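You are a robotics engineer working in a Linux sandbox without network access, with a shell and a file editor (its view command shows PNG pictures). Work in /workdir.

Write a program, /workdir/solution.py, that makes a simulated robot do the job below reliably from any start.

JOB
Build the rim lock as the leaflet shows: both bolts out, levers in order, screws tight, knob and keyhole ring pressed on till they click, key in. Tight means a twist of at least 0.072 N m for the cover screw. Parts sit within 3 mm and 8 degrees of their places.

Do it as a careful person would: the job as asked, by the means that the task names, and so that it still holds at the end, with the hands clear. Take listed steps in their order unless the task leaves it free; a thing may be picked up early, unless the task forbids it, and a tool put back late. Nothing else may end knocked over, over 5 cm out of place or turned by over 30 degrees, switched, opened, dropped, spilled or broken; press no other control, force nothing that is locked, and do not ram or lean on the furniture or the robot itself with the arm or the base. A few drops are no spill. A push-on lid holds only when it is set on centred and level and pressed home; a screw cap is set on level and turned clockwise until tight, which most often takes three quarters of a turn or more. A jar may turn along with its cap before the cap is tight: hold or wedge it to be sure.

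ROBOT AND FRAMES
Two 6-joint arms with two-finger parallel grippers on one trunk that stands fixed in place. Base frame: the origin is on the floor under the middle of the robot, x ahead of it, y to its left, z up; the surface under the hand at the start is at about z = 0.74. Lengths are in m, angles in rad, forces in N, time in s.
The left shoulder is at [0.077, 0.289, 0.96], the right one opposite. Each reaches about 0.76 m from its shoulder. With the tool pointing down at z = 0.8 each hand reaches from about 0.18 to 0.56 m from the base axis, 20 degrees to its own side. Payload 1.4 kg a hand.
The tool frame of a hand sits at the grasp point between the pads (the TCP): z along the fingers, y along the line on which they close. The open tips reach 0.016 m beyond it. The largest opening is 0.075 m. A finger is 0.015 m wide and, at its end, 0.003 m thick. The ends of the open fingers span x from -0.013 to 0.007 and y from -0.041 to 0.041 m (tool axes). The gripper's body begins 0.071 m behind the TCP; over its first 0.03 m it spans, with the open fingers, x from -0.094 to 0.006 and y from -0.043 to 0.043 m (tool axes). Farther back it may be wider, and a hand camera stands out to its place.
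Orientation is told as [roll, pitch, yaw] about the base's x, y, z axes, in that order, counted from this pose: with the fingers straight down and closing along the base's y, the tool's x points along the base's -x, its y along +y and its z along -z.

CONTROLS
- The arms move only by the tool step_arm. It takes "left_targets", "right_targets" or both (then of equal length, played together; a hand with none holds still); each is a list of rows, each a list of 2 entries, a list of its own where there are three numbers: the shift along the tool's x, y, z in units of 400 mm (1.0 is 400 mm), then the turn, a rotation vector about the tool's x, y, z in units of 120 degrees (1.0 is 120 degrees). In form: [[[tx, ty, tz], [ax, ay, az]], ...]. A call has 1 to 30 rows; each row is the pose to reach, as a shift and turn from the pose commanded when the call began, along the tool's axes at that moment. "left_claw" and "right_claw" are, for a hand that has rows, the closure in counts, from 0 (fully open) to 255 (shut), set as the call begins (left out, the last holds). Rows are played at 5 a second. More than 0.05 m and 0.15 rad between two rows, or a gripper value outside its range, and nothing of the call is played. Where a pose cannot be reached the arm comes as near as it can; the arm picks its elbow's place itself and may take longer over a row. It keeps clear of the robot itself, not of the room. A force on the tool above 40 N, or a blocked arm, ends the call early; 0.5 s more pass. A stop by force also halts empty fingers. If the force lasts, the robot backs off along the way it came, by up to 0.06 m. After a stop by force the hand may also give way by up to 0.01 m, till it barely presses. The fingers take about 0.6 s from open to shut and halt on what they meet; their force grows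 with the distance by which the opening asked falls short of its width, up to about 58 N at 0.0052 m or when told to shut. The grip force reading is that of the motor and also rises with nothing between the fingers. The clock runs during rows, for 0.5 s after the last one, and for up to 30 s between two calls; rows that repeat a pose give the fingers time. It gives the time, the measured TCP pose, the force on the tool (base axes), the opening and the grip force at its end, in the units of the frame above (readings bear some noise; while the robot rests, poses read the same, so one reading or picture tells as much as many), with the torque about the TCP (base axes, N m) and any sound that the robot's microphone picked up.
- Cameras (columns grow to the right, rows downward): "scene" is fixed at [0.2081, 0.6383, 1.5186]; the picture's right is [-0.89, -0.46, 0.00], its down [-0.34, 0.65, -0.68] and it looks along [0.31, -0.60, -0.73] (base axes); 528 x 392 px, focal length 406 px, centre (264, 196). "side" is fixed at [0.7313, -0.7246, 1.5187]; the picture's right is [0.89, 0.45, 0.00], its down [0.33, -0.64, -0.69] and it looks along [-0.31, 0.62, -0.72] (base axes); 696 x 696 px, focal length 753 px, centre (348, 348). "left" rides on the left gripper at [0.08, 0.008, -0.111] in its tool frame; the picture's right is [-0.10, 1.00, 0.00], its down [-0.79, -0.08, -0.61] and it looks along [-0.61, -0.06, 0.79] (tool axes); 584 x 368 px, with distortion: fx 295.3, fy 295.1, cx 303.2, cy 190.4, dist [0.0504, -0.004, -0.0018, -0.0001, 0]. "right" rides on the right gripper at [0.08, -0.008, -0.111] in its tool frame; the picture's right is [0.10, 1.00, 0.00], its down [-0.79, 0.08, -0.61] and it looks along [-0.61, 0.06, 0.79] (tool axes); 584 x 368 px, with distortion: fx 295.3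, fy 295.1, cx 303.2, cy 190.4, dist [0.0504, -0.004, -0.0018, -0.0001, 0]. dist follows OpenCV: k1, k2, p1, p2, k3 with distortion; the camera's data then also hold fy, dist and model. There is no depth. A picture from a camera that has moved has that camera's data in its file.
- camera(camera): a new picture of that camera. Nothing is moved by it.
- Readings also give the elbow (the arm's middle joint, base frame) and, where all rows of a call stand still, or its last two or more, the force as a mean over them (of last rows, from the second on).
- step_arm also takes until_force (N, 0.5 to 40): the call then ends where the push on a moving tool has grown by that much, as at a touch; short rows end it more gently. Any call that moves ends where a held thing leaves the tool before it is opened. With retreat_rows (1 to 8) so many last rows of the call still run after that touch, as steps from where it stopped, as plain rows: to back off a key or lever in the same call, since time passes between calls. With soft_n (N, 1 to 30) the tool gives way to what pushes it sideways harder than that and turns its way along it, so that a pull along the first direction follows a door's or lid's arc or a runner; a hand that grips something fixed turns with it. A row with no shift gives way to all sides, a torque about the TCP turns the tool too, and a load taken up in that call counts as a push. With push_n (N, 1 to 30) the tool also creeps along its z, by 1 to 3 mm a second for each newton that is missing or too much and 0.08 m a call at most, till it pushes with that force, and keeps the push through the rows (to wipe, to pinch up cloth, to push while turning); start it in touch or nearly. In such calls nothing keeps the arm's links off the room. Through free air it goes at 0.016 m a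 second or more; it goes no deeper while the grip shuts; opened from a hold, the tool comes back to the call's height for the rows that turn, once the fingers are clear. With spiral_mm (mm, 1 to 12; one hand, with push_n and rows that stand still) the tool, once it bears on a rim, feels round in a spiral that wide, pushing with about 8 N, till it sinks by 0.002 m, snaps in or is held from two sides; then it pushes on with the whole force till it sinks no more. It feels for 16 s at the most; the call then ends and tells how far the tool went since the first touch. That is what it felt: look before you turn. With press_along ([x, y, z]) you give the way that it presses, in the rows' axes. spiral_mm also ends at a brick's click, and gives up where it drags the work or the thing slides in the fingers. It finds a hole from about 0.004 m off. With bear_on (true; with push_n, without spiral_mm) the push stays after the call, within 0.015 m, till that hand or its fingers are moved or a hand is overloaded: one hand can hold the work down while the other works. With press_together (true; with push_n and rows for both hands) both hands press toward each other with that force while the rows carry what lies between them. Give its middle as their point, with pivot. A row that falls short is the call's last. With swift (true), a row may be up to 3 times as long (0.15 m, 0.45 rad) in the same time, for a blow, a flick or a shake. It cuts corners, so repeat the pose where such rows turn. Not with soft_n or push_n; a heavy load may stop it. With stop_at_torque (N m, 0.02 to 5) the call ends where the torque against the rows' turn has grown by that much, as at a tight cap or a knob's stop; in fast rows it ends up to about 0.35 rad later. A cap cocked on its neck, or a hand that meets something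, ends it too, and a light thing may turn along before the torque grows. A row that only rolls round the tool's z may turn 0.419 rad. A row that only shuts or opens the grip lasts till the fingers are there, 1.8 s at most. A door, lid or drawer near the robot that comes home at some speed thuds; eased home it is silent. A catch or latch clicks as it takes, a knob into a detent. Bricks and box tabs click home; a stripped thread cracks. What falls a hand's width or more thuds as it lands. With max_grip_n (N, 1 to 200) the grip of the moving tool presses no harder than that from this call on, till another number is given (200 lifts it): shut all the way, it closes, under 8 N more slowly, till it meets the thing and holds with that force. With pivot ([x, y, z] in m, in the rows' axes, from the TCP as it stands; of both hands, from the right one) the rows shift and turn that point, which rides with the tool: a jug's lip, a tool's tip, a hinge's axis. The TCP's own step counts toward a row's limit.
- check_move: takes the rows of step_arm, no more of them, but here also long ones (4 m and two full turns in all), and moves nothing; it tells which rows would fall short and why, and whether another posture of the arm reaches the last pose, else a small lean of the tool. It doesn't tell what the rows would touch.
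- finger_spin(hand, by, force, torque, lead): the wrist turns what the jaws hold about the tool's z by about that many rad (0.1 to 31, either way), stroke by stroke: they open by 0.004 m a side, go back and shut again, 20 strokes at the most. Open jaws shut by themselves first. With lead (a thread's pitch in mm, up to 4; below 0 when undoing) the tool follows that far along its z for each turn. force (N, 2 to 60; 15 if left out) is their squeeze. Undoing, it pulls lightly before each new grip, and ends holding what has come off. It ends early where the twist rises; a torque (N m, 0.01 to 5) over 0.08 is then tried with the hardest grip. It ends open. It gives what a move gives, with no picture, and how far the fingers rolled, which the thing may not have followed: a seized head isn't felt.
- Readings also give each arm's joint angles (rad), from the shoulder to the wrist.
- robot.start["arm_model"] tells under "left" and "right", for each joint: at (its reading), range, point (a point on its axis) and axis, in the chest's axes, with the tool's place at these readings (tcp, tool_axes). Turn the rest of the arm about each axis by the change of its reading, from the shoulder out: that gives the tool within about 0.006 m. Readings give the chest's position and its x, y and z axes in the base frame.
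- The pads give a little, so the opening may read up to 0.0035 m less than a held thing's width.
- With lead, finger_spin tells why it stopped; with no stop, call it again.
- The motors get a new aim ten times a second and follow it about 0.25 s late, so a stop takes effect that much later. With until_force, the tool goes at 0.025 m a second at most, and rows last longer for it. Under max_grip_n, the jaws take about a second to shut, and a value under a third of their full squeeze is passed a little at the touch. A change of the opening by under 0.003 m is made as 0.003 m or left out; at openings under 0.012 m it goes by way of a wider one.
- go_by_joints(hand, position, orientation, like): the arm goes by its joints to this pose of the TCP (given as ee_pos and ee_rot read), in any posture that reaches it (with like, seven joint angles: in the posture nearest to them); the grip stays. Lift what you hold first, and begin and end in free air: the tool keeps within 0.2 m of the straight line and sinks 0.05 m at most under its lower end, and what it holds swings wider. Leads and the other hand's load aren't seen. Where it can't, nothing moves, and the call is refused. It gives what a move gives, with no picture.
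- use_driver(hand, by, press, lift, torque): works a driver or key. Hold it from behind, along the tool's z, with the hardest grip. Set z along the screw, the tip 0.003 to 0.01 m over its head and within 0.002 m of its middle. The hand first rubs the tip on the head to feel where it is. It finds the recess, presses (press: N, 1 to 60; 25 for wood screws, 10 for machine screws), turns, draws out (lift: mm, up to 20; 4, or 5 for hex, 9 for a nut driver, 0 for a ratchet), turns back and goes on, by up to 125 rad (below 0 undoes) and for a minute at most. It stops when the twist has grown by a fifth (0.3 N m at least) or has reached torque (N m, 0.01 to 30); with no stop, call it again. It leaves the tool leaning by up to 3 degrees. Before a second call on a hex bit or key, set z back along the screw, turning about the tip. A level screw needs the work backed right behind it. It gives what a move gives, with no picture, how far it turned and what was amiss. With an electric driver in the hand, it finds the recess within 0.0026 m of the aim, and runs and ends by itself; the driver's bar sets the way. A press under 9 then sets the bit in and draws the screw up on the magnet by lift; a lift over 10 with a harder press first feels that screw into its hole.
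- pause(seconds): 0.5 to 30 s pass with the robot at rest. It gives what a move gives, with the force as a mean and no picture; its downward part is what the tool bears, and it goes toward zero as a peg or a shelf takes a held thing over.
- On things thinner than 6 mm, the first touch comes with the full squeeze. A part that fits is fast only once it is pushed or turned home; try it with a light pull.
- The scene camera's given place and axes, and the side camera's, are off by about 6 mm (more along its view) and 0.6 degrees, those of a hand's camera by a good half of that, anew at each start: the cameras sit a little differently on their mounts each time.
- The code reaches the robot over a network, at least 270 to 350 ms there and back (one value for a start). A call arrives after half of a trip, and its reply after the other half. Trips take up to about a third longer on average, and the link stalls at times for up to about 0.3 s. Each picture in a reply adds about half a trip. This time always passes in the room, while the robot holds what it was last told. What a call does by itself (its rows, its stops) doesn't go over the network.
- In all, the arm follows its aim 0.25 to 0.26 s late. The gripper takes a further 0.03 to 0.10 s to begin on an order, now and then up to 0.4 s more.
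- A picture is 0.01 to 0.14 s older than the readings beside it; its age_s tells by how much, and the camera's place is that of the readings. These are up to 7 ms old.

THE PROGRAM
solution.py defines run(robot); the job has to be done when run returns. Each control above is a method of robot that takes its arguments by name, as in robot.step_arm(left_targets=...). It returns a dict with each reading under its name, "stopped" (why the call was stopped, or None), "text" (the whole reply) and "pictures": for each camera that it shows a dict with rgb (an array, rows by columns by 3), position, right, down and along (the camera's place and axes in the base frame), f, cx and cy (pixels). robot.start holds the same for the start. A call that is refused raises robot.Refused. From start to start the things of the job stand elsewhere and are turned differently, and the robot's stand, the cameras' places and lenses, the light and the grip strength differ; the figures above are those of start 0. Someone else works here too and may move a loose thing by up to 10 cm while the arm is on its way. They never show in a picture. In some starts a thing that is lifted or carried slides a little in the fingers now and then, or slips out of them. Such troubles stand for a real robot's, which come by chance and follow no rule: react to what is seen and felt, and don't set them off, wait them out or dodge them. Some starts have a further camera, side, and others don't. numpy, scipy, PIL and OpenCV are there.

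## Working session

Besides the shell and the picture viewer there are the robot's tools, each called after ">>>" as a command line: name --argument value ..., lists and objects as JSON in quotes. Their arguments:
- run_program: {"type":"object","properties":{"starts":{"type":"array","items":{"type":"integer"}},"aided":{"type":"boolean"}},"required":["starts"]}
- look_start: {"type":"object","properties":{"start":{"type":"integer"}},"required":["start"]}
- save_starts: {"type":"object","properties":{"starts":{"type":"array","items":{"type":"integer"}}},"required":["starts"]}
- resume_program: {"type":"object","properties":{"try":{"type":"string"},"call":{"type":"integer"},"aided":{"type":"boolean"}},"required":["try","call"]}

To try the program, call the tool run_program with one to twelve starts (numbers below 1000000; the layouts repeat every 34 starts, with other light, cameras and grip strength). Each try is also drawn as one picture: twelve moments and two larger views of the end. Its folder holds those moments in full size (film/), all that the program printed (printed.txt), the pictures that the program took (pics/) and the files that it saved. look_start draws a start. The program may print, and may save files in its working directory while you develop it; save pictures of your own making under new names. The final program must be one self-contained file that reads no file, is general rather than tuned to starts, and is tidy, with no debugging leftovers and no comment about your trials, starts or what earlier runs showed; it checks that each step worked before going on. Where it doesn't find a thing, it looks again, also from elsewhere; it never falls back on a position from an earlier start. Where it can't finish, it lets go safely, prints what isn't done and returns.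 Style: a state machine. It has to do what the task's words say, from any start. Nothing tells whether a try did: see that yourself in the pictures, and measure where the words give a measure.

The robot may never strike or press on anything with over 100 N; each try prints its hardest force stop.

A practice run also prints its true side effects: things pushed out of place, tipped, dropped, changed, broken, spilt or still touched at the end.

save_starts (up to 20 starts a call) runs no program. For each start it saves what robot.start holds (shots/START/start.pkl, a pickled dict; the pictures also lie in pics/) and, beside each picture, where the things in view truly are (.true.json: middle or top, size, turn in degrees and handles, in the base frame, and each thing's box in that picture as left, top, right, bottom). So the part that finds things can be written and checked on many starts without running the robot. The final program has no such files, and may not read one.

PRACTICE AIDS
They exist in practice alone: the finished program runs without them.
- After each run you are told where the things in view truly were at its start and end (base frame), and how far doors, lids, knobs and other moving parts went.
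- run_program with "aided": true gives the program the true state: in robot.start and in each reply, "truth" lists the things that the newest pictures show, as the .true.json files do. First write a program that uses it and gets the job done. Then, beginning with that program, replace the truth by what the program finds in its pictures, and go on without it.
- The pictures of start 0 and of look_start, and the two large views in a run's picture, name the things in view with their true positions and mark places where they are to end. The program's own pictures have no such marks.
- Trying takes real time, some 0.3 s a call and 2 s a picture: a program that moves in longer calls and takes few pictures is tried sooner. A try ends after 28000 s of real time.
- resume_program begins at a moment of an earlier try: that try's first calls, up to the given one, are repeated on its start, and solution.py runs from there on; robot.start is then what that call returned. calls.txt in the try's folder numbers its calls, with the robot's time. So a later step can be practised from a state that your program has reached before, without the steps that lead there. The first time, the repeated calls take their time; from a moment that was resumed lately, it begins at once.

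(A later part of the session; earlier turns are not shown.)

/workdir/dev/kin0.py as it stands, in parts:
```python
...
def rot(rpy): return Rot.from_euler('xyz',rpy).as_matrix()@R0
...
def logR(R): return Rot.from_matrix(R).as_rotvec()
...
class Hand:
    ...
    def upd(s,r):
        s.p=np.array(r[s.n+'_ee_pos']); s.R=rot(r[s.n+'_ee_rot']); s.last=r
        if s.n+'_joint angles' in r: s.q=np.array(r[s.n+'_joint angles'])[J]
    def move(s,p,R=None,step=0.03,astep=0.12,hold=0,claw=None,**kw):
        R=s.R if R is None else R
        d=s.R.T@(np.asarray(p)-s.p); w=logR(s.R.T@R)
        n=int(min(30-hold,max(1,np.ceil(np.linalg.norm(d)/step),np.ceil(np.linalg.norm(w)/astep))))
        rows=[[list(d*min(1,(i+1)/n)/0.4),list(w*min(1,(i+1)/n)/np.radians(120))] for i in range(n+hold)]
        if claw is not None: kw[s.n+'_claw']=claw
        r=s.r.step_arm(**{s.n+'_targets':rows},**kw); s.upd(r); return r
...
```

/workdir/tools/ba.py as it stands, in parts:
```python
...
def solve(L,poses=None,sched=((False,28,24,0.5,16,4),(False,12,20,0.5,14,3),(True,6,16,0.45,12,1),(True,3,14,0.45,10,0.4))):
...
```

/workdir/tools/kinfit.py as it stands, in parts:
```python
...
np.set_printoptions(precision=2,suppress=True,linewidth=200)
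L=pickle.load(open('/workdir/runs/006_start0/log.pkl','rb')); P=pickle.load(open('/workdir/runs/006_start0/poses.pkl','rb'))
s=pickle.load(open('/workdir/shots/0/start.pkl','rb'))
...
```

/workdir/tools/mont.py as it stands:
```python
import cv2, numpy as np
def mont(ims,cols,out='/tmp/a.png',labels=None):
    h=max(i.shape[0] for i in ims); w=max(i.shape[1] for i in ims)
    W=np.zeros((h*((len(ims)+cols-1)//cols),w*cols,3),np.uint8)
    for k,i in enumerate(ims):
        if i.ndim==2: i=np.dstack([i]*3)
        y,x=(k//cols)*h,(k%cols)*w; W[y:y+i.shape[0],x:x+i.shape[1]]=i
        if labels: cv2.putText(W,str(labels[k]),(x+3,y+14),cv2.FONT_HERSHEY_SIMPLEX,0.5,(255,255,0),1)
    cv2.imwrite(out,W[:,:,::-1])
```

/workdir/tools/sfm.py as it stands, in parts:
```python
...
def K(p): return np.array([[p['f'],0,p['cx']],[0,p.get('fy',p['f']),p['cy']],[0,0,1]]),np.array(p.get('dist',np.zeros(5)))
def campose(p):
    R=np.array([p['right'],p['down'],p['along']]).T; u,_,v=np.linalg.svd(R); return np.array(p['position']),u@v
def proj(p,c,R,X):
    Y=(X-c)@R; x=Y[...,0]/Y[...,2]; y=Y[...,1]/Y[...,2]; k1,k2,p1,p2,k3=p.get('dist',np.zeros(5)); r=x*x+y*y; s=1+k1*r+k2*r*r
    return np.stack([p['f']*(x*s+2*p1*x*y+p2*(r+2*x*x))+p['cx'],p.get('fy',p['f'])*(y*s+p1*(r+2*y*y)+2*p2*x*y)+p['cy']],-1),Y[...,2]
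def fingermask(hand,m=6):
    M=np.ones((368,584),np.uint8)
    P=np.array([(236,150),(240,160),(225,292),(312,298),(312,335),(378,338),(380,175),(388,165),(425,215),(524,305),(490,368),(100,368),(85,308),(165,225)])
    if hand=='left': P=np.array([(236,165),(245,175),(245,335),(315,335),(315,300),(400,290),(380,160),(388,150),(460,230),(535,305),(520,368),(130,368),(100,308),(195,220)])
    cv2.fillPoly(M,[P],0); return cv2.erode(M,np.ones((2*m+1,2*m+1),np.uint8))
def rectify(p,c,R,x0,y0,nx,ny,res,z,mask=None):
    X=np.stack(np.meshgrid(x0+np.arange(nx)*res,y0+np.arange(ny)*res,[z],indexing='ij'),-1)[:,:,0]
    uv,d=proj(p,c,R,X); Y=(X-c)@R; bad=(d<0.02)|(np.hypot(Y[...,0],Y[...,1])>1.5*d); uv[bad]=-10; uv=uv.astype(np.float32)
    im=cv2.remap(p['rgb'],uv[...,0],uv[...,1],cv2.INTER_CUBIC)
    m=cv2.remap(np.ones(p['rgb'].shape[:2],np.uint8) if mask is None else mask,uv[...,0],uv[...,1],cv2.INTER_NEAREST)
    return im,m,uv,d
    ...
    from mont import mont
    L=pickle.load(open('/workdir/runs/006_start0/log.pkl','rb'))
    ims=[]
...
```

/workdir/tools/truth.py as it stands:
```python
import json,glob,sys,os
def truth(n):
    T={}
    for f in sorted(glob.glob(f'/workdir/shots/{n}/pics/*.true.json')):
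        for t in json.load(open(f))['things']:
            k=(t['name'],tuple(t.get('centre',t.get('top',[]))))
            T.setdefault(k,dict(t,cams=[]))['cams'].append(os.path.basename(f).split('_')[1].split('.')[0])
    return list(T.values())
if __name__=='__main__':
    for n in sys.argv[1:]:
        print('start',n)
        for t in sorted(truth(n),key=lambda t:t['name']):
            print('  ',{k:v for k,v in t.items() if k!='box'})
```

```bash
cd /workdir; cat runs/007_start0/out.txt
```

```text
err [ 1.2 -2.4  3.2] [ 0.09 -0.12 -0.63]
err [-2.4  2.8 -1.6] [ 0.11 -0.   -0.23]
pause [-1.9  2.8 -1.4] [-1.73, -0.48, 0.06]
pause [-1.9  2.8 -1.4] [-1.57, -0.51, 0.12]
pause [-1.9  2.9 -1.4] [-1.36, -0.4, 0.0]
[0.3 0.  0. ] 0 -> [0.1 0.1 0. ] [0. 0. 0.] [-1.4, -0.5, 0.3]  11.2
[0.3 0.  0. ] 0 -> [ 2.  -0.5  0.5] [ 0.4  -0.    0.12] [2.9, 1.2, 0.0]  12.4
[0.3 0.  0. ] 0 -> [-0.8  0.3 -0.3] [-0.    0.23  0.17] [-4.3, -1.4, 0.8]  13.4
[1. 0. 0.] 0 -> [ 1.6 -0.1  0.2] [ 0.   -0.17 -0.11] [3.3, 0.6, 0.5]  14.5
[-0.3 -0.  -0. ] 0 -> [-0.2  0.4 -0.2] [-0.    0.06 -0.  ] [0.8, 0.7, 0.2]  15.5
[-0.3 -0.  -0. ] 0 -> [-0.1  0.  -0.1] [0. 0. 0.] [0.4, -0.3, 0.4]  16.6
[-1. -0. -0.] 0 -> [-1.1 -0.9 -1. ] [-0.11  0.23 -0.  ] [0.9, 0.2, 0.9]  17.6
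[-2. -0. -0.] 0 -> [-1.7  0.1 -1.3] [-0.    0.17  0.11] [0.7, 0.0, 0.1]  18.6
[5. 0. 0.] 0 -> [4.1 0.7 2.4] [ 0.12 -0.4  -0.  ] [-1.8, -1.2, 0.3]  19.6
[0.  0.3 0. ] 0 -> [0.1 0.  0. ] [ 0.   -0.06  0.  ] [-1.0, 0.0, 0.2]  20.6
[0.  0.3 0. ] 0 -> [0. 0. 0.] [0. 0. 0.] [-1.1, -0.2, 0.1]  21.7
[0.  0.3 0. ] 0 -> [-0.2  0.4 -0.5] [-0.    0.06 -0.  ] [-1.6, -0.9, -0.3]  22.7
[0. 1. 0.] 0 -> [0.  0.5 0.2] [-0.    0.    0.11] [-2.0, 0.4, -0.2]  23.7
[-0.  -0.3 -0. ] 0 -> [ 0.1 -0.1  0. ] [0. 0. 0.] [-1.2, -0.8, -0.3]  24.7
[-0.  -0.3 -0. ] 0 -> [ 0.1 -0.3 -0.4] [-0.    0.11 -0.11] [-1.4, 0.6, 0.3]  25.7
[-0. -1. -0.] 0 -> [ 0.1 -1.2 -0.4] [0. 0. 0.] [-1.0, 0.3, 1.4]  26.7
[-0. -2. -0.] 0 -> [ 0.1 -0.4 -0.1] [ 0.   -0.11 -0.  ] [-0.7, 0.3, -0.2]  27.7
[0. 5. 0.] 0 -> [-0.8  2.3  0.2] [0. 0. 0.] [1.3, 0.7, 0.5]  28.7
[0.  0.  0.3] 0 -> [ 0.2 -0.2  0.5] [-0.    0.11 -0.11] [-2.1, -0.3, -0.8]  29.7
[0.  0.  0.3] 0 -> [ 0.   0.4 -0.2] [-0.    0.    0.11] [-0.5, 0.0, 0.3]  30.7
[0.  0.  0.3] 0 -> [0.1 0.1 0. ] [0. 0. 0.] [-0.7, -0.7, 0.1]  31.7
[0. 0. 1.] 0 -> [ 0.6 -0.3  2.3] [ 0.   -0.   -0.11] [-1.4, -0.6, -0.3]  32.8
[-0.  -0.  -0.3] 0 -> [ 0.7 -1.2 -0.7] [ 0.   -0.   -0.06] [-4.1, -0.2, 0.4]  33.8
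[-0.  -0.  -0.3] 0 -> [-0.6  0.8  0.3] [-0.    0.    0.06] [-1.4, -1.2, -1.0]  34.8
[-0. -0. -1.] 0 -> [ 0.   0.4 -0.9] [-0.11  0.11  0.11] [-1.9, -0.8, 0.6]  35.8
[-0. -0. -2.] 0 -> [ 1.7 -0.4 -1. ] [ 0.11 -0.29 -0.11] [3.6, 0.7, 0.1]  36.8
[0. 0. 5.] 0 -> [-3.1  0.   1.3] [-0.12  0.69  0.11] [-1.3, -0.3, 0.0]  37.8
[0. 0. 0.] 5 -> [0.3 0.3 0.1] [ 0.   -0.11  0.  ] [-0.2, -0.9, -0.4]  39.8
[1. 0. 0.] 5 -> [ 1.2 -0.3  0.7] [ 0.   -0.11 -0.11] [-0.8, -1.0, 0.3]  41.9
[-1.  0.  0.] 5 -> [-0.2  0.2 -0.2] [ 0.   -0.    0.11] [0.1, -0.2, -0.2]  43.9
[  0.   0. -30.] 0 -> [-2.  -0.2 -1.9] [-0.11  0.11  0.29] [-0.1, -1.3, 0.7] stopped in row 3 (right hand): the force on the tool changed by as much as was asked; the commanded pose now lies on the row's line, as far along as the tool got 49.9
[ 0.27 -0.06  0.77]
pause [269.9 -60.8 774.3] [-0.19, -0.59, -0.26]
[ 0.  0. 10.] 0 -> [ 0.4 -0.6  8.2] [-0.23  0.23 -0.12] [0.1, 0.1, -1.3]  52.7
[0. 0. 5.] 0 -> [0.5 0.1 5.8] [ 0.11 -0.11  0.  ] [-0.6, -0.4, 0.4]  53.7
[  0.   0. -30.] 0 -> [ 0.5  1.5 -0.3] [ 0.17 -0.23  0.12] [0.1, 0.4, -0.4] stopped in row 3 (right hand): the force on the tool changed by as much as was asked; the commanded pose now lies on the row's line, as far along as the tool got 55.2
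[ 0.27 -0.06  0.79]
pause [271.3 -59.8 788. ] [-0.07, -0.33, -0.13]
[ 0.  0. 10.] 0 -> [-1.7  0.6  9.4] [-0.29  0.34 -0.  ] [0.0, 0.1, -1.1]  58.0
[0. 0. 5.] 0 -> [0.3 0.1 4.3] [ 0.11 -0.11  0.  ] [-0.2, -0.6, -0.9]  59.0
[  0.   0. -30.] 0 -> [  2.3   1.8 -27.4] [ 0.34 -0.4  -0.11] [0.0, -0.1, 1.1]  62.9
[ 0.27 -0.06  0.77]
pause [272.1 -57.3 774.3] [-0.26, -0.3, 0.47]
[ 0.  0. 10.] 0 -> [-2.9 -2.9  5. ] [-0.57  0.57 -0.  ] [0.4, 0.3, -1.7]  65.7
[0. 0. 5.] 0 -> [0.2 1.1 6.9] [ 0.23 -0.17  0.  ] [0.8, -0.1, -0.8]  66.7
time: 64.7
left_ee_pos: [0.3131, 0.1121, 0.9645]
left_ee_rot: [-0.005, 0.004, -0.003]
left_wrist_force: [-0.3, 0.2, 0.1]
left_mean force: [0.01, 0.13, 0.17]
left_ft_torque: [-0.01, 0.01, -0.01]
left_opening: 0.075
left_finger_force: 0.0
left_joint angles: [0.562, 0.307, 0.0, 1.531, 1.304, 1.566, 0.559]
left_elbow: [0.144, 0.247, 1.212]
right_ee_pos: [0.2721, -0.0573, 0.7743]
right_ee_rot: [0.001, -0.012, 0.0]
right_wrist_force: [0.6, -1.2, 0.7]
right_mean force: [-0.26, -0.3, 0.47]
right_ft_torque: [-0.01, -0.01, -0.01]
right_opening: 0.0
right_finger_force: 44.5
right_joint angles: [0.761, 0.567, 0.0, 1.97, 0.595, 1.578, 0.763]
right_elbow: [0.177, -0.188, 1.1829]
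chest position: [0.0, -0.0, 0.9601]
chest axes: [[1.0, 0.0, 0.0], [0.0, 1.0, 0.0], [0.0, 0.0, 1.0]]
[0. 0. 0.] 10 -> [  1.5   1.7 -16.4] [ 0.4 -0.4  0. ] [-0.2, -0.3, 1.1]  69.7
time: 69.7
left_ee_pos: [0.3131, 0.1121, 0.9645]
left_ee_rot: [-0.005, 0.004, -0.003]
left_wrist_force: [0.1, 0.6, -0.4]
left_mean force: [-0.09, 0.05, 0.03]
left_ft_torque: [0.02, 0.01, -0.01]
left_opening: 0.075
left_finger_force: 0.0
left_joint angles: [0.562, 0.307, 0.0, 1.531, 1.304, 1.566, 0.559]
left_elbow: [0.144, 0.247, 1.212]
right_ee_pos: [0.2709, -0.0574, 0.7698]
right_ee_rot: [0.002, -0.012, 0.0]
right_wrist_force: [-0.2, -0.3, 1.1]
right_mean force: [-0.29, -0.53, 1.1]
right_ft_torque: [0.0, -0.01, 0.01]
right_opening: 0.0
right_finger_force: 44.7
right_joint angles: [0.764, 0.576, 0.0, 1.977, 0.578, 1.578, 0.764]
right_elbow: [0.178, -0.1871, 1.1811]
right joints allow a turn about the tool's z of: [1.222, -1.047]
chest position: [0.0, -0.0, 0.9601]
chest axes: [[1.0, 0.0, 0.0], [0.0, 1.0, 0.0], [0.0, 0.0, 1.0]]
[0. 0. 0.] 10 -> [  0.3   0.8 -12. ] [-0.    0.06  0.11] [-0.9, -2.0, 10.1]  72.7
[271.2 -56.6 757.8]
[0. 0. 1.] 0 -> [ 0.5 -0.4  0.2] [0. 0. 0.] [0.3, -1.3, 9.0]  73.7
[0. 0. 1.] 0 -> [-0.6  0.5 -0.1] [-0.    0.17  0.11] [-0.9, -2.0, 7.9]  74.7
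[0. 0. 1.] 0 -> [-0.2  0.3  0.1] [0. 0. 0.] [-1.7, -2.4, 6.7]  75.7
[0. 0. 1.] 0 -> [ 0.5 -0.5  0.1] [-0.    0.   -0.11] [-0.1, -0.9, 6.9]  76.7
[ 0.  0. 10.] 0 -> [-0.5  0.1  0.5] [0. 0. 0.] [-0.1, 0.8, 1.1]  77.7
[270.9 -56.6 758.6]
[ 0.  0. -2.] 0 -> [ 1.3 -0.7 -0.1] [ 0.   -0.06 -0.23] [0.8, 0.9, 4.0]  78.7
[ 0.  0. -2.] 0 -> [-1.3  0.6 -0.1] [-0.   -0.    0.23] [0.2, -1.2, 4.7]  79.8
[ 0.  0. -2.] 0 -> [ 0.5 -0.5 -0.2] [0. 0. 0.] [0.1, -1.3, 6.0]  80.8
[ 0.  0. -2.] 0 -> [0. 0. 0.] [0. 0. 0.] [-0.8, -0.1, 5.1]  81.8
[ 0.  0. -2.] 0 -> [-0.1  0.2  0. ] [0. 0. 0.] [0.8, -0.5, 6.5]  82.8
[ 0.  0. -2.] 0 -> [-0.1  0.  -0.2] [0. 0. 0.] [0.2, -1.1, 8.7]  83.8
[ 0.  0. -2.] 0 -> [ 0.1 -0.1 -0.1] [0. 0. 0.] [-0.5, -1.1, 9.8]  84.8
[ 0.  0. -2.] 0 -> [-0.1  0.5 -0.2] [0.   0.   0.06] [-1.1, -1.3, 10.6]  85.8
[ 0.  0. -2.] 0 -> [ 0.  -0.1 -0.1] [0. 0. 0.] [0.4, -1.0, 13.1]  86.9
[ 0.  0. -2.] 0 -> [ 0.4 -0.3 -0.2] [0.06 0.29 0.11] [-0.7, -2.1, 13.5]  87.9
[ 0.  0. 30.] 0 -> [-4.3 -3.6  7.2] [-0.46  0.51 -0.06] [0.6, 0.2, -0.5]  88.9
```

```bash
cd /workdir; cat dev/kin0.py > solution.py; cat >> solution.py <<'E'
np.set_printoptions(precision=2,suppress=True,linewidth=200)
def run(robot):
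    f=open('out.txt','w')
    def P(*a): print(*a,file=f,flush=True)
    h=Hand(robot,'right'); R=h.R.copy(); rng=np.random.default_rng(0)
    t=np.array([0.45,-0.15,0.83]); h.move(t,R,hold=5); cmd=t.copy(); LOG=[]
    def play(pts,**kw):
        nonlocal cmd
        r=robot.step_arm(right_targets=[[list(R.T@(p-cmd)/0.4),[0,0,0]] for p in pts],**kw); h.upd(r); cmd=pts[-1]
        LOG.append((mode,np.array(pts),h.p,h.R,r['right_wrist_force'])); return (h.p-cmd)*1000
    for mode in ['h0','h3','h10','h25','slow','dith','dith2','desc']:
        E=[];A=[]
        for i in range(10):
            g=t+rng.uniform(-0.004,0.004,3)
            if mode[0]=='h': pts=[g]*(1+int(mode[1:]))
            elif mode=='slow': pts=[cmd+(g-cmd)*(k+1)/12 for k in range(12)]
            elif mode=='dith': pts=[g+np.array([1,0.7,1])*0.004*(1-k/12)*(-1)**(k//2) for k in range(13)]
            elif mode=='dith2': pts=[g+np.array([np.cos(k*1.57),np.sin(k*1.57),np.cos(k*1.57+0.8)])*0.004*(1-k/14) for k in range(15)]
            elif mode=='desc': pts=[g+np.array([0,0,0.015])*min(1,1-(k-2)/8) for k in range(11)]
            E.append(play(pts)); A.append(np.degrees(logR(h.R@R.T)))
        E=np.array(E); P(mode,'mean',E.mean(0),'sd',E.std(0),'rot',np.mean(A,0),np.std(A,0))
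        if mode in('h0','h25'): P(E.T)
    mode='zero'
    P(np.array([play([cmd]) for i in range(12)]).T)
    P(np.array([play([cmd+[0.0002,0,0]]) for i in range(16)]).T)
    P(np.array([play([cmd+[0,0.0003,0]]) for i in range(16)]).T)
    pickle.dump(LOG,open('log.pkl','wb'))
E
```

```text
(no output)
```

>>> run_program --starts '[0]'

```text
start 0: the program ran to its end; ended at 299 s after 125 calls; force stops 0; side effects: none; picture: runs/008_start0/film.png
truly, at the start (base frame, m): brass deadbolt middle [0.624, -0.116, 0.749], turned -144.0 degrees; red lock lever middle [0.497, 0.041, 0.755], turned -92.0 degrees; yellow lock lever middle [0.324, 0.048, 0.755], turned -92.0 degrees; green lock lever middle [0.555, 0.039, 0.755], turned -92.0 degrees; blue lock lever middle [0.44, 0.043, 0.755], turned -92.0 degrees; white lock lever middle [0.382, 0.046, 0.755], turned -92.0 degrees; bevelled brass bolt middle [0.292, -0.218, 0.748], turned -72.0 degrees; latch spring middle [0.378, -0.342, 0.746], turned 1.0 degrees; brass follower middle [0.33, -0.427, 0.749], turned -38.0 degrees; black lock cover middle [0.51, -0.391, 0.761], turned -26.0 degrees; square spindle middle [0.667, 0.173, 0.771], turned -72.0 degrees; brass knob rose middle [0.629, 0.359, 0.744], turned -6.0 degrees; long bit key middle [0.508, 0.262, 0.743], turned -180.0 degrees; cover screw middle [0.283, 0.326, 0.744], turned 142.0 degrees; cover screw middle [0.345, -0.135, 0.743], turned 165.0 degrees; white china knob middle [0.519, 0.356, 0.764], turned -110.0 degrees
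truly, at the end (base frame, m): brass deadbolt middle [0.624, -0.116, 0.749], turned -144.0 degrees; red lock lever middle [0.497, 0.041, 0.755], turned -92.0 degrees; yellow lock lever middle [0.324, 0.048, 0.755], turned -92.0 degrees; green lock lever middle [0.555, 0.039, 0.755], turned -92.0 degrees; blue lock lever middle [0.44, 0.043, 0.755], turned -92.0 degrees; white lock lever middle [0.382, 0.046, 0.755], turned -92.0 degrees; bevelled brass bolt middle [0.292, -0.218, 0.748], turned -72.0 degrees; latch spring middle [0.378, -0.342, 0.746], turned 1.0 degrees; brass follower middle [0.33, -0.427, 0.749], turned -38.0 degrees; black lock cover middle [0.51, -0.391, 0.761], turned -26.0 degrees; square spindle middle [0.667, 0.173, 0.771], turned -72.0 degrees; brass knob rose middle [0.629, 0.359, 0.744], turned -6.0 degrees; long bit key middle [0.508, 0.262, 0.743], turned -180.0 degrees; cover screw middle [0.283, 0.326, 0.744], turned 142.0 degrees; cover screw middle [0.345, -0.135, 0.743], turned 165.0 degrees; white china knob middle [0.519, 0.356, 0.764], turned -110.0 degrees
```

```bash
cd /workdir; cat runs/008_start0/out.txt
```

```text
h0 mean [ 0.01 -0.15 -0.17] sd [0.68 1.2  2.06] rot [ 0.04  0.1  -0.01] [0.08 0.25 0.06]
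[[-0.6   0.87  0.55 -0.28 -0.76  0.69 -0.1  -0.69  1.08 -0.65]
 [-1.86 -1.91 -0.14  0.17  1.63 -1.21  0.72 -0.66  1.53  0.22]
 [ 2.07 -2.5   2.85  2.18 -2.44 -1.73 -0.93 -2.78  1.22  0.4 ]]
h3 mean [-0.79  0.32 -1.39] sd [0.79 1.1  1.97] rot [ 0.01  0.18 -0.02] [0.08 0.27 0.05]
h10 mean [ 0.1  -0.83 -1.11] sd [1.14 0.86 1.64] rot [0.01 0.18 0.  ] [0.08 0.26 0.05]
h25 mean [-0.07 -1.   -0.91] sd [0.52 1.25 2.15] rot [0.01 0.14 0.02] [0.09 0.23 0.05]
[[ 0.48 -0.81 -0.49 -0.78 -0.22  0.49  0.68  0.37 -0.36 -0.03]
 [-2.64 -2.75 -0.58  0.96 -0.99  0.36 -1.76 -1.95  0.6  -1.23]
 [ 1.68 -3.26 -2.92  1.24  1.07 -4.05 -2.81 -1.53  1.77 -0.33]]
slow mean [-0.22 -0.32  0.22] sd [0.73 0.7  1.83] rot [ 0.03  0.01 -0.01] [0.09 0.21 0.03]
dith mean [-0.45 -0.44 -0.53] sd [0.9  0.61 1.17] rot [0.   0.14 0.01] [0.07 0.21 0.05]
dith2 mean [ 0.23 -0.41  0.4 ] sd [0.49 0.47 0.63] rot [0.05 0.01 0.02] [0.05 0.08 0.04]
desc mean [0.95 0.03 2.82] sd [0.81 0.67 0.85] rot [ 0.11 -0.25 -0.01] [0.05 0.1  0.08]
[[1.43 1.43 1.33 1.33 1.33 1.33 1.33 1.23 1.23 1.23 1.23 1.23]
 [0.19 0.19 0.19 0.19 0.19 0.19 0.19 0.19 0.09 0.09 0.09 0.09]
 [4.39 4.39 4.29 4.29 4.29 4.19 4.19 4.19 4.09 4.09 4.09 3.99]]
[[ 0.93  1.13  0.83  0.63  0.43  0.93  0.33  0.13 -0.07 -0.27 -0.67 -0.87  0.23 -0.37  0.93  0.93]
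 [ 0.09  0.09 -0.01 -0.01 -0.01 -0.31  0.19  0.19  0.19  0.19  0.19  0.19  0.19  1.59  1.09  0.49]
 [ 3.99  3.19  2.89  2.89  2.89  2.89  2.39  2.39  2.39  2.39  2.09  2.19  1.39  1.99  0.89  0.99]]
[[ 0.83  0.83  0.73  0.23  0.13  0.03  0.03  0.73  0.83  0.83  0.83  0.43  0.43  0.43  0.43  0.43]
 [ 0.19 -0.11 -0.21 -0.01 -0.31 -0.21 -0.51 -0.21 -0.51 -0.71 -1.01 -0.31 -0.61 -0.91 -1.21 -1.51]
 [ 0.99  0.99  1.09  0.79  0.69  0.69  0.69  0.79  0.79  0.89  0.89  0.79  0.79  0.79  0.79  0.79]]
```

```bash
cd /workdir/tools; cat > ortho.py <<'E'
from sfm import *
from mont import mont
L=pickle.load(open('/workdir/runs/006_start0/log.pkl','rb')); P=pickle.load(open('/workdir/runs/006_start0/poses.pkl','rb'))
S=1/0.985; O=np.array([0.4,0,0.74])
P={i:(O+(c-O)*S,R) for i,(c,R) in P.items()}
def ortho(i,org,yaw,z,box,res=0.2,grid=10):
    p=L[i]['pic']; c,R=P[i]; x0,x1,y0,y1=box
    xs=np.arange(x0,x1,res); ys=np.arange(y1,y0,-res); X,Y=np.meshgrid(xs,ys); cs,sn=np.cos(np.radians(yaw)),np.sin(np.radians(yaw))
    W=np.stack([org[0]+(cs*X-sn*Y)/1e3,org[1]+(sn*X+cs*Y)/1e3,np.full_like(X,0.74+z/1e3)],-1)
    uv,d=proj(p,c,R,W); uv=uv.astype(np.float32)
    return cv2.remap(p['rgb'],uv[...,0],uv[...,1],cv2.INTER_CUBIC), cv2.remap(fingermask(L[i]['hand'],0),uv[...,0],uv[...,1],cv2.INTER_NEAREST)
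def ticks(im,box,res,grid=10):
    x0,x1,y0,y1=box; im=np.ascontiguousarray(im)
    for x in range(int(np.ceil(x0/grid))*grid,int(x1)+1,grid):
        u=int(round((x-x0)/res)); cv2.putText(im,str(x),(u-8,im.shape[0]-3),0,0.35,(255,255,255),1)
        for y in range(int(np.ceil(y0/grid))*grid,int(y1)+1,grid):
            v=int(round((y1-y)/res)); cv2.drawMarker(im,(u,v),(255,0,255) if x and y else (0,255,0),cv2.MARKER_CROSS,5); cv2.putText(im,str(y),(1,v+3),0,0.35,(255,255,255),1)
    return im
def avg(I,org,yaw,z,box,res=0.2,gain=1,grid=10):
    A=[ortho(i,org,yaw,z,box,res) for i in I]; s=sum(a*m[...,None].astype(np.float32) for a,m in A); n=sum(m.astype(np.float32) for a,m in A)
    return ticks(np.clip(gain*s/np.maximum(n,1)[...,None],0,255).astype(np.uint8),box,res,grid)
def ray(i,u,v):
    p=L[i]['pic']; c,R=P[i]; k,d=K(p); x=cv2.undistortPoints(np.array([[[u,v]]],float),k,d)[0,0]; d=R@np.r_[x,1]; return c,d/np.linalg.norm(d)
def tri(obs):
    A=np.zeros((3,3));b=np.zeros(3)
    for o in obs: c,d=ray(*o); M=np.eye(3)-np.outer(d,d); A+=M; b+=M@c
    return np.linalg.solve(A,b)
E
python3 -c "
from ortho import *
a=tri([(0,220,36),(1,175,5),(3,436,17),(4,446,87),(5,173,118)]); b=tri([(0,461,75),(1,529,63),(2,453,186),(4,283,267)]); c=tri([(2,161,100)]+[(3,171-0,0)][:0]+[(0,0,0)][:0]) if 0 else None
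d=tri([(4,134,177),(5,504,125)])
print(a,b,d,np.linalg.norm(a-b),np.linalg.norm(b-d)); org=(a+d)/2; yaw=np.degrees(np.arctan2(*(b-a)[1::-1])); print(org,yaw)
box=(-105,105,-85,85)
mont([avg(range(8),org,yaw,z,box,0.24,1.7) for z in (7,11,20,30)],2)
"
```

```text
[ 0.39959821 -0.24153646  0.74823847] [ 0.4023517  -0.06023676  0.74862942] [ 0.53567676 -0.06250295  0.74884359] 0.18132102698187236 0.13334448718675251
[ 0.46763748 -0.15201971  0.74854103] 89.12988516604725
```

View /tmp/a.png

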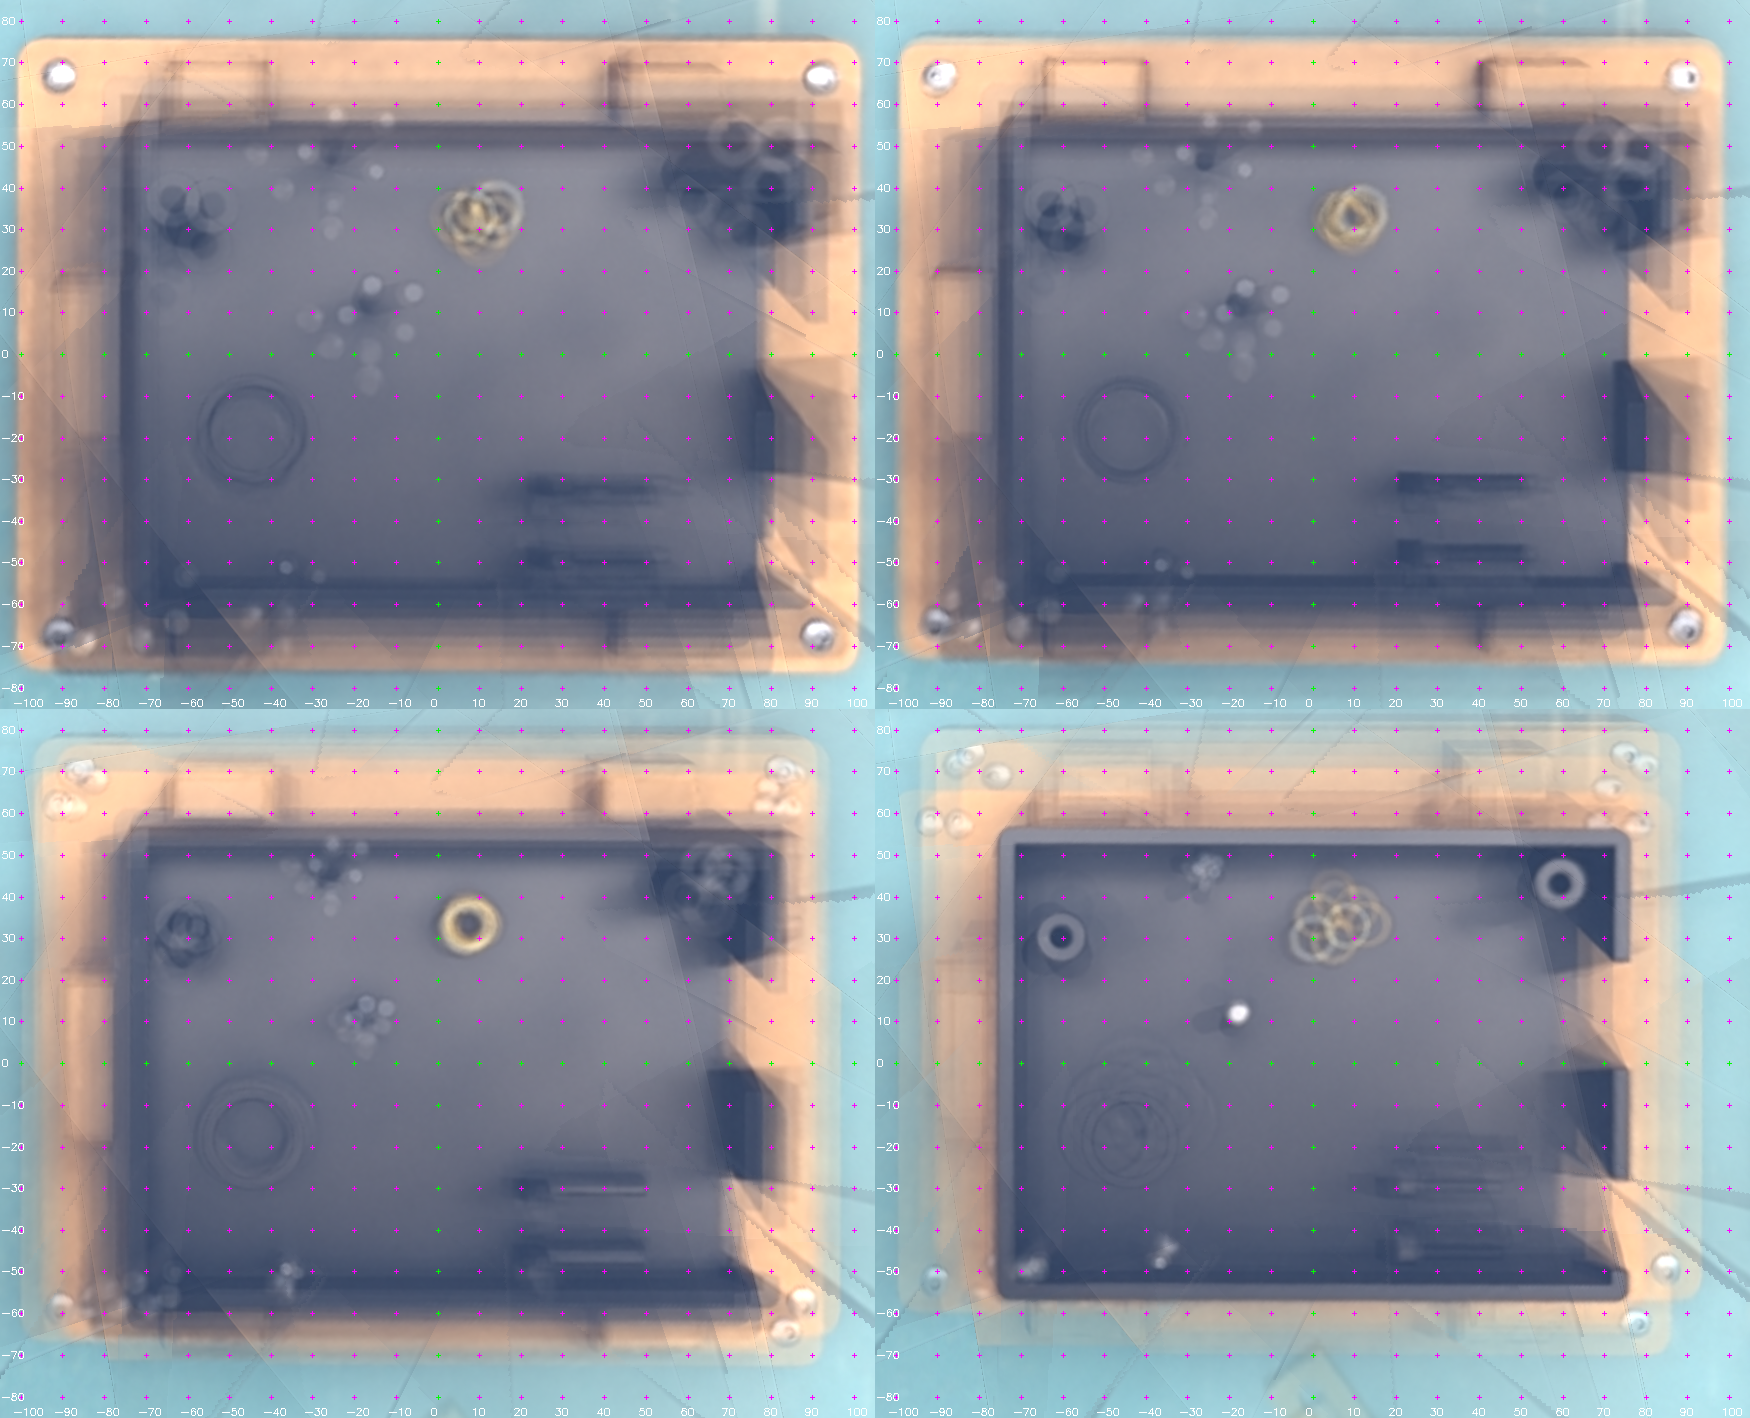

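```bash
cd /workdir/tools; python3 -c "
from truth import truth
import numpy as np
for n in range(34):
    o=[]
    for t in truth(n):
        x,y,z=t['centre']; d=min(np.hypot(x-.06,y-.3),np.hypot(x-.06,y+.3))
        nm=t['name'].split(); nm=nm[0] if 'lever' in nm else nm[-1]
        if d>0.56 or x<0.24: o.append(f'{nm}({x:.2f},{y:.2f}){d:.2f}')
        if nm=='cover' or (nm=='screw' and t['tilt']>82) or (nm=='follower' and t['tilt']) or (nm=='key' and t['tilt']!=97): o.append(f'[{nm} {x:.2f},{y:.2f} z{z} t{t[\"tilt\"]} y{t[\"yaw\"]:.0f}]')
    print(n,' '.join(o))
"
cat > /tmp/t.py <<'E'
import sys; sys.path.insert(0,'/workdir/tools')
from sfm import *
from mont import mont
ims=[]
for n in range(34):
    s=pickle.load(open(f'/workdir/shots/{n}/start.pkl','rb')); acc=[]
    p=s['pictures']['side']; im,m,_,_=rectify(p,*campose(p),0.15,-0.65,175,325,0.004,0.745)
    p=s['pictures']['scene']; im2,m2,_,_=rectify(p,*campose(p),0.15,-0.65,175,325,0.004,0.745)
    im[m==0]=im2[m==0]
    ims.append(im[::-1,::-1])
mont(ims,5,labels=list(range(34)))
E
python3 /tmp/t.py
```

```text
0 deadbolt(0.62,-0.12)0.59 [cover 0.51,-0.39 z0.761 t0 y-26] spindle(0.67,0.17)0.62 rose(0.63,0.36)0.57
1 green(0.62,0.10)0.59 spring(0.62,-0.33)0.56 [cover 0.51,-0.34 z0.761 t0 y120] key(0.58,0.01)0.60 screw(0.67,-0.10)0.64
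2 [cover 0.55,-0.23 z0.761 t0 y-91] rose(0.65,0.21)0.60 screw(0.23,0.06)0.29
3 green(0.56,0.04)0.56 [cover 0.53,-0.31 z0.761 t0 y175] screw(0.65,0.18)0.60
4 deadbolt(0.57,-0.01)0.59 bolt(0.22,-0.04)0.31 spring(0.23,-0.29)0.17 follower(0.21,-0.13)0.22 [cover 0.34,-0.28 z0.755 t6 y111]
5 green(0.62,0.09)0.60 spring(0.65,-0.24)0.60 [cover 0.46,-0.29 z0.759 t5 y90] rose(0.69,0.21)0.64 key(0.63,-0.12)0.59 knob(0.70,0.31)0.64
6 red(0.57,0.00)0.59 green(0.63,0.00)0.64 [cover 0.57,-0.40 z0.761 t0 y-75] rose(0.63,0.28)0.57 [key 0.36,-0.20 z0.747 t90 y87] screw(0.69,0.04)0.68
7 green(0.56,0.04)0.56 follower(0.24,-0.21)0.20 [cover 0.53,-0.39 z0.761 t0 y35] rose(0.62,0.20)0.57
8 spring(0.60,-0.05)0.60 [cover 0.57,-0.23 z0.759 t5 y105] knob(0.60,0.02)0.61
9 green(0.61,0.09)0.59 [cover 0.46,-0.34 z0.758 t7 y-179] screw(0.61,-0.08)0.59 knob(0.72,0.21)0.66
10 green(0.61,0.09)0.59 spring(0.64,-0.21)0.58 follower(0.65,-0.39)0.59 [cover 0.54,-0.27 z0.761 t8 y-22] screw(0.72,0.18)0.67
11 red(0.57,0.04)0.57 green(0.63,0.05)0.62 [cover 0.57,-0.38 z0.761 t0 y-93] rose(0.72,0.21)0.66 screw(0.63,0.18)0.59
12 red(0.58,-0.02)0.59 green(0.64,-0.03)0.64 [cover 0.54,-0.41 z0.757 t10 y-89] spindle(0.65,0.15)0.61 rose(0.62,-0.18)0.57 key(0.66,0.06)0.64
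13 green(0.64,0.17)0.59 follower(0.57,-0.03)0.58 [cover 0.51,-0.21 z0.759 t10 y73] screw(0.63,0.48)0.60 knob(0.64,0.34)0.58
14 follower(0.59,-0.04)0.59 [cover 0.28,-0.39 z0.747 t0 y-107] rose(0.62,0.16)0.58 screw(0.65,0.27)0.59
15 [cover 0.51,-0.28 z0.76 t8 y169] key(0.66,0.24)0.60
16 deadbolt(0.57,-0.01)0.59 [cover 0.42,-0.27 z0.747 t0 y-176]
17 deadbolt(0.23,0.18)0.21 [cover 0.44,-0.39 z0.76 t8 y20] screw(0.61,0.10)0.58 knob(0.60,-0.12)0.57
18 green(0.59,-0.02)0.60 spring(0.61,-0.16)0.57 [cover 0.54,-0.40 z0.761 t10 y-83] spindle(0.61,0.12)0.58 key(0.69,0.11)0.66 [screw 0.48,-0.10 z0.747 t111 y35]
19 green(0.56,-0.01)0.58 [follower 0.42,-0.31 z0.75 t3 y-8] [cover 0.53,-0.46 z0.761 t13 y-100] knob(0.64,0.12)0.61
20 deadbolt(0.22,-0.03)0.32 follower(0.21,-0.37)0.16 [cover 0.48,-0.23 z0.76 t13 y152] rose(0.66,0.32)0.60
21 spring(0.24,-0.42)0.21 [cover 0.55,-0.44 z0.761 t0 y-87] key(0.61,0.16)0.57 knob(0.75,0.06)0.73
22 green(0.64,0.11)0.61 [cover 0.47,-0.26 z0.756 t6 y159] knob(0.70,0.35)0.65
23 [cover 0.57,-0.22 z0.759 t7 y173] rose(0.77,0.31)0.71 [key 0.41,-0.04 z0.747 t90 y73] screw(0.66,0.40)0.61
24 follower(0.21,-0.19)0.19 [cover 0.45,-0.31 z0.76 t6 y39] screw(0.68,0.10)0.65
25 [cover 0.39,-0.23 z0.756 t6 y7] screw(0.68,0.23)0.62 screw(0.21,0.05)0.29
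26 deadbolt(0.62,-0.13)0.59 green(0.59,-0.00)0.61 [follower 0.40,-0.31 z0.75 t4 y-62] [cover 0.47,-0.43 z0.758 t7 y-85] spindle(0.61,0.13)0.58
27 [cover 0.59,-0.33 z0.76 t5 y86] screw(0.68,0.28)0.62 screw(0.62,-0.12)0.59 knob(0.65,0.21)0.60
28 red(0.60,0.09)0.58 green(0.66,0.09)0.64 cover(0.63,-0.31)0.57 [cover 0.63,-0.31 z0.761 t8 y-161] rose(0.79,0.16)0.74 screw(0.64,-0.03)0.64
29 green(0.62,0.26)0.56 [cover 0.52,-0.14 z0.761 t0 y57] screw(0.65,0.44)0.61
30 green(0.62,0.06)0.61 spring(0.62,-0.17)0.57 [cover 0.57,-0.34 z0.761 t0 y-91] spindle(0.62,0.22)0.56 rose(0.76,0.22)0.70 knob(0.63,0.38)0.58
31 [cover 0.42,-0.19 z0.761 t0 y93] key(0.61,-0.02)0.62
32 deadbolt(0.21,0.33)0.16 [cover 0.47,-0.26 z0.761 t0 y-91]
33 green(0.58,0.09)0.56 [cover 0.44,-0.30 z0.761 t9 y-28] screw(0.55,-0.01)0.57
```

View /tmp/a.png

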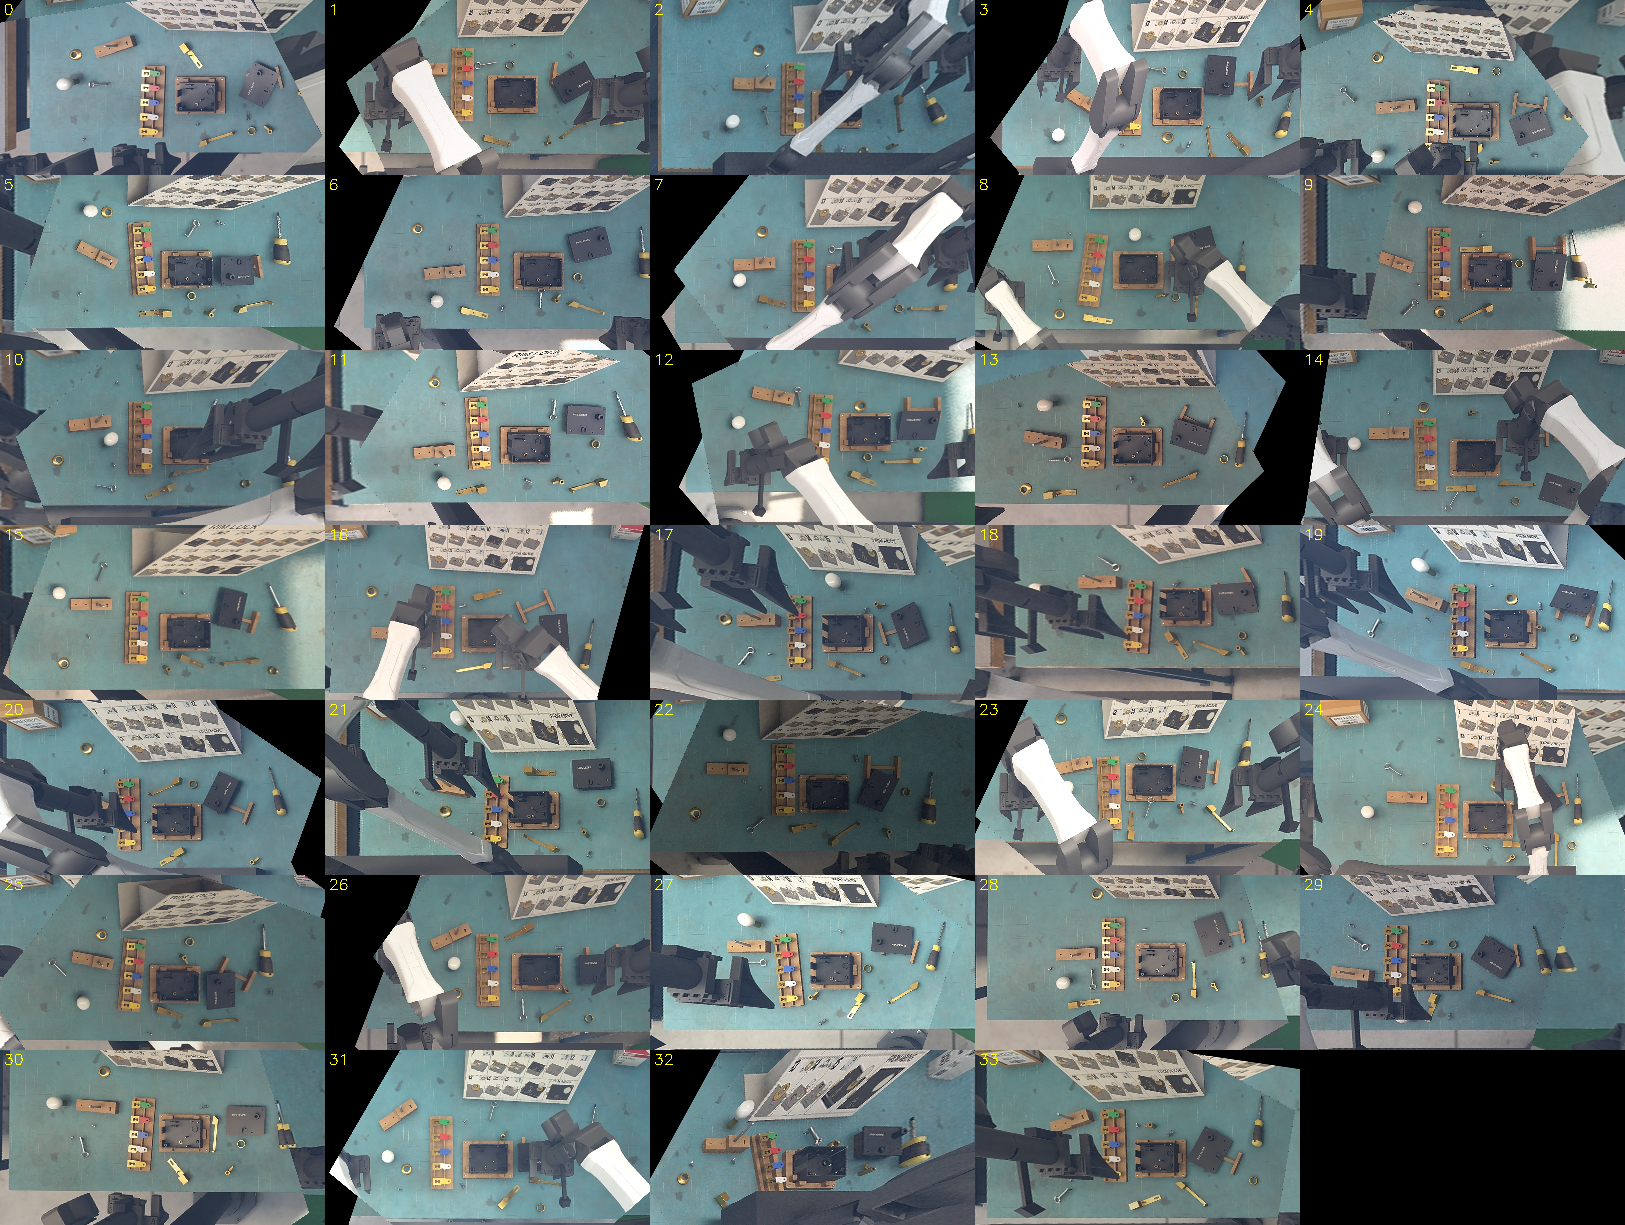

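```bash
cd /workdir; cat dev/kin0.py > solution.py; cat >> solution.py <<'E'
LOG=[]
def run(robot):
    h=Hand(robot,'right'); l=Hand(robot,'left')
    def shot(tag):
        r=robot.pause(seconds=0.5); h.upd(r); l.upd(r)
        LOG.append(dict(tag=tag,pic=h.shot(),side=robot.camera(camera='side')['pictures']['side'],p=h.p,R=h.R,lp=l.p,lR=l.R,op=r['left_opening']))
    l.move([0.42,0.10,0.90],rot([0,0,0]))
    Z=lambda a: Rot.from_euler('z',a,degrees=True).as_matrix()
    h.move([0.36,-0.12,0.90],Z(60)@rot([0,-np.radians(45),0])); shot('a')
    h.move([0.40,0.0,0.89],Z(70)@rot([0,-np.radians(55),0])); shot('b')
    l.move([0.42,0.10,0.90],rot([0,0,0]),claw=255,hold=4); shot('c')
    h.move([0.38,-0.04,0.89],Z(70)@rot([0,-np.radians(55),0]))
    l.move([0.42,0.10,0.90],Z(-110)@rot([0,0,0]),claw=0); shot('d')
    l.move([0.42,0.10,0.90],Z(-110)@rot([0,0,0]),claw=255,hold=4); shot('e')
    h.move([0.36,-0.12,0.90],Z(60)@rot([0,-np.radians(45),0])); 
    l.move([0.42,0.10,0.90],Z(-20)@rot([0,0,0]),claw=0,hold=4); shot('f')
    l.move([0.42,0.10,0.90],Z(60)@rot([0,0,0]),claw=0,hold=4); shot('g')
    h.move([0.45,-0.3,0.95],Z(26)@rot([0,0,0])); shot('h')
    h.move([0.45,-0.3,0.95],Z(-64)@rot([0,0,0])); shot('i')
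    pickle.dump(LOG,open('log.pkl','wb'))
E
```

```text
(no output)
```

>>> run_program --starts '[0]'

```text
start 0: the program ran to its end; ended at 52 s after 39 calls; force stops 0; side effects: none; picture: runs/009_start0/film.png
truly, at the start (base frame, m): brass deadbolt middle [0.624, -0.116, 0.749], turned -144.0 degrees; red lock lever middle [0.497, 0.041, 0.755], turned -92.0 degrees; yellow lock lever middle [0.324, 0.048, 0.755], turned -92.0 degrees; green lock lever middle [0.555, 0.039, 0.755], turned -92.0 degrees; blue lock lever middle [0.44, 0.043, 0.755], turned -92.0 degrees; white lock lever middle [0.382, 0.046, 0.755], turned -92.0 degrees; bevelled brass bolt middle [0.292, -0.218, 0.748], turned -72.0 degrees; latch spring middle [0.378, -0.342, 0.746], turned 1.0 degrees; brass follower middle [0.33, -0.427, 0.749], turned -38.0 degrees; black lock cover middle [0.51, -0.391, 0.761], turned -26.0 degrees; square spindle middle [0.667, 0.173, 0.771], turned -72.0 degrees; brass knob rose middle [0.629, 0.359, 0.744], turned -6.0 degrees; long bit key middle [0.508, 0.262, 0.743], turned -180.0 degrees; cover screw middle [0.283, 0.326, 0.744], turned 142.0 degrees; cover screw middle [0.345, -0.135, 0.743], turned 165.0 degrees; white china knob middle [0.519, 0.356, 0.764], turned -110.0 degrees
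truly, at the end (base frame, m): brass deadbolt middle [0.624, -0.116, 0.749], turned -144.0 degrees; red lock lever middle [0.497, 0.041, 0.755], turned -92.0 degrees; yellow lock lever middle [0.324, 0.048, 0.755], turned -92.0 degrees; green lock lever middle [0.555, 0.039, 0.755], turned -92.0 degrees; blue lock lever middle [0.44, 0.043, 0.755], turned -92.0 degrees; white lock lever middle [0.382, 0.046, 0.755], turned -92.0 degrees; bevelled brass bolt middle [0.292, -0.218, 0.748], turned -72.0 degrees; latch spring middle [0.378, -0.342, 0.746], turned 1.0 degrees; brass follower middle [0.33, -0.427, 0.749], turned -38.0 degrees; black lock cover middle [0.51, -0.391, 0.761], turned -26.0 degrees; square spindle middle [0.667, 0.173, 0.771], turned -72.0 degrees; brass knob rose middle [0.629, 0.359, 0.744], turned -6.0 degrees; long bit key middle [0.508, 0.262, 0.743], turned -180.0 degrees; cover screw middle [0.283, 0.326, 0.744], turned 142.0 degrees; cover screw middle [0.345, -0.135, 0.743], turned 165.0 degrees; white china knob middle [0.519, 0.356, 0.764], turned -110.0 degrees
```

```bash
cd /workdir/tools; python3 -c "
from sfm import *
from mont import mont
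L=pickle.load(open('/workdir/runs/009_start0/log.pkl','rb'))
g=lambda a:(255*(a/255.)**0.6).astype(np.uint8)
ims=[g(l['pic']['rgb'][::-1,::-1]) for l in L[:7]]+[g(cv2.resize(l['side']['rgb'][150:518,0:584],None,fx=1,fy=1)) for l in L[7:]]
mont(ims,3,labels=list('abcdefghi'))
"
```

```text
(no output)
```

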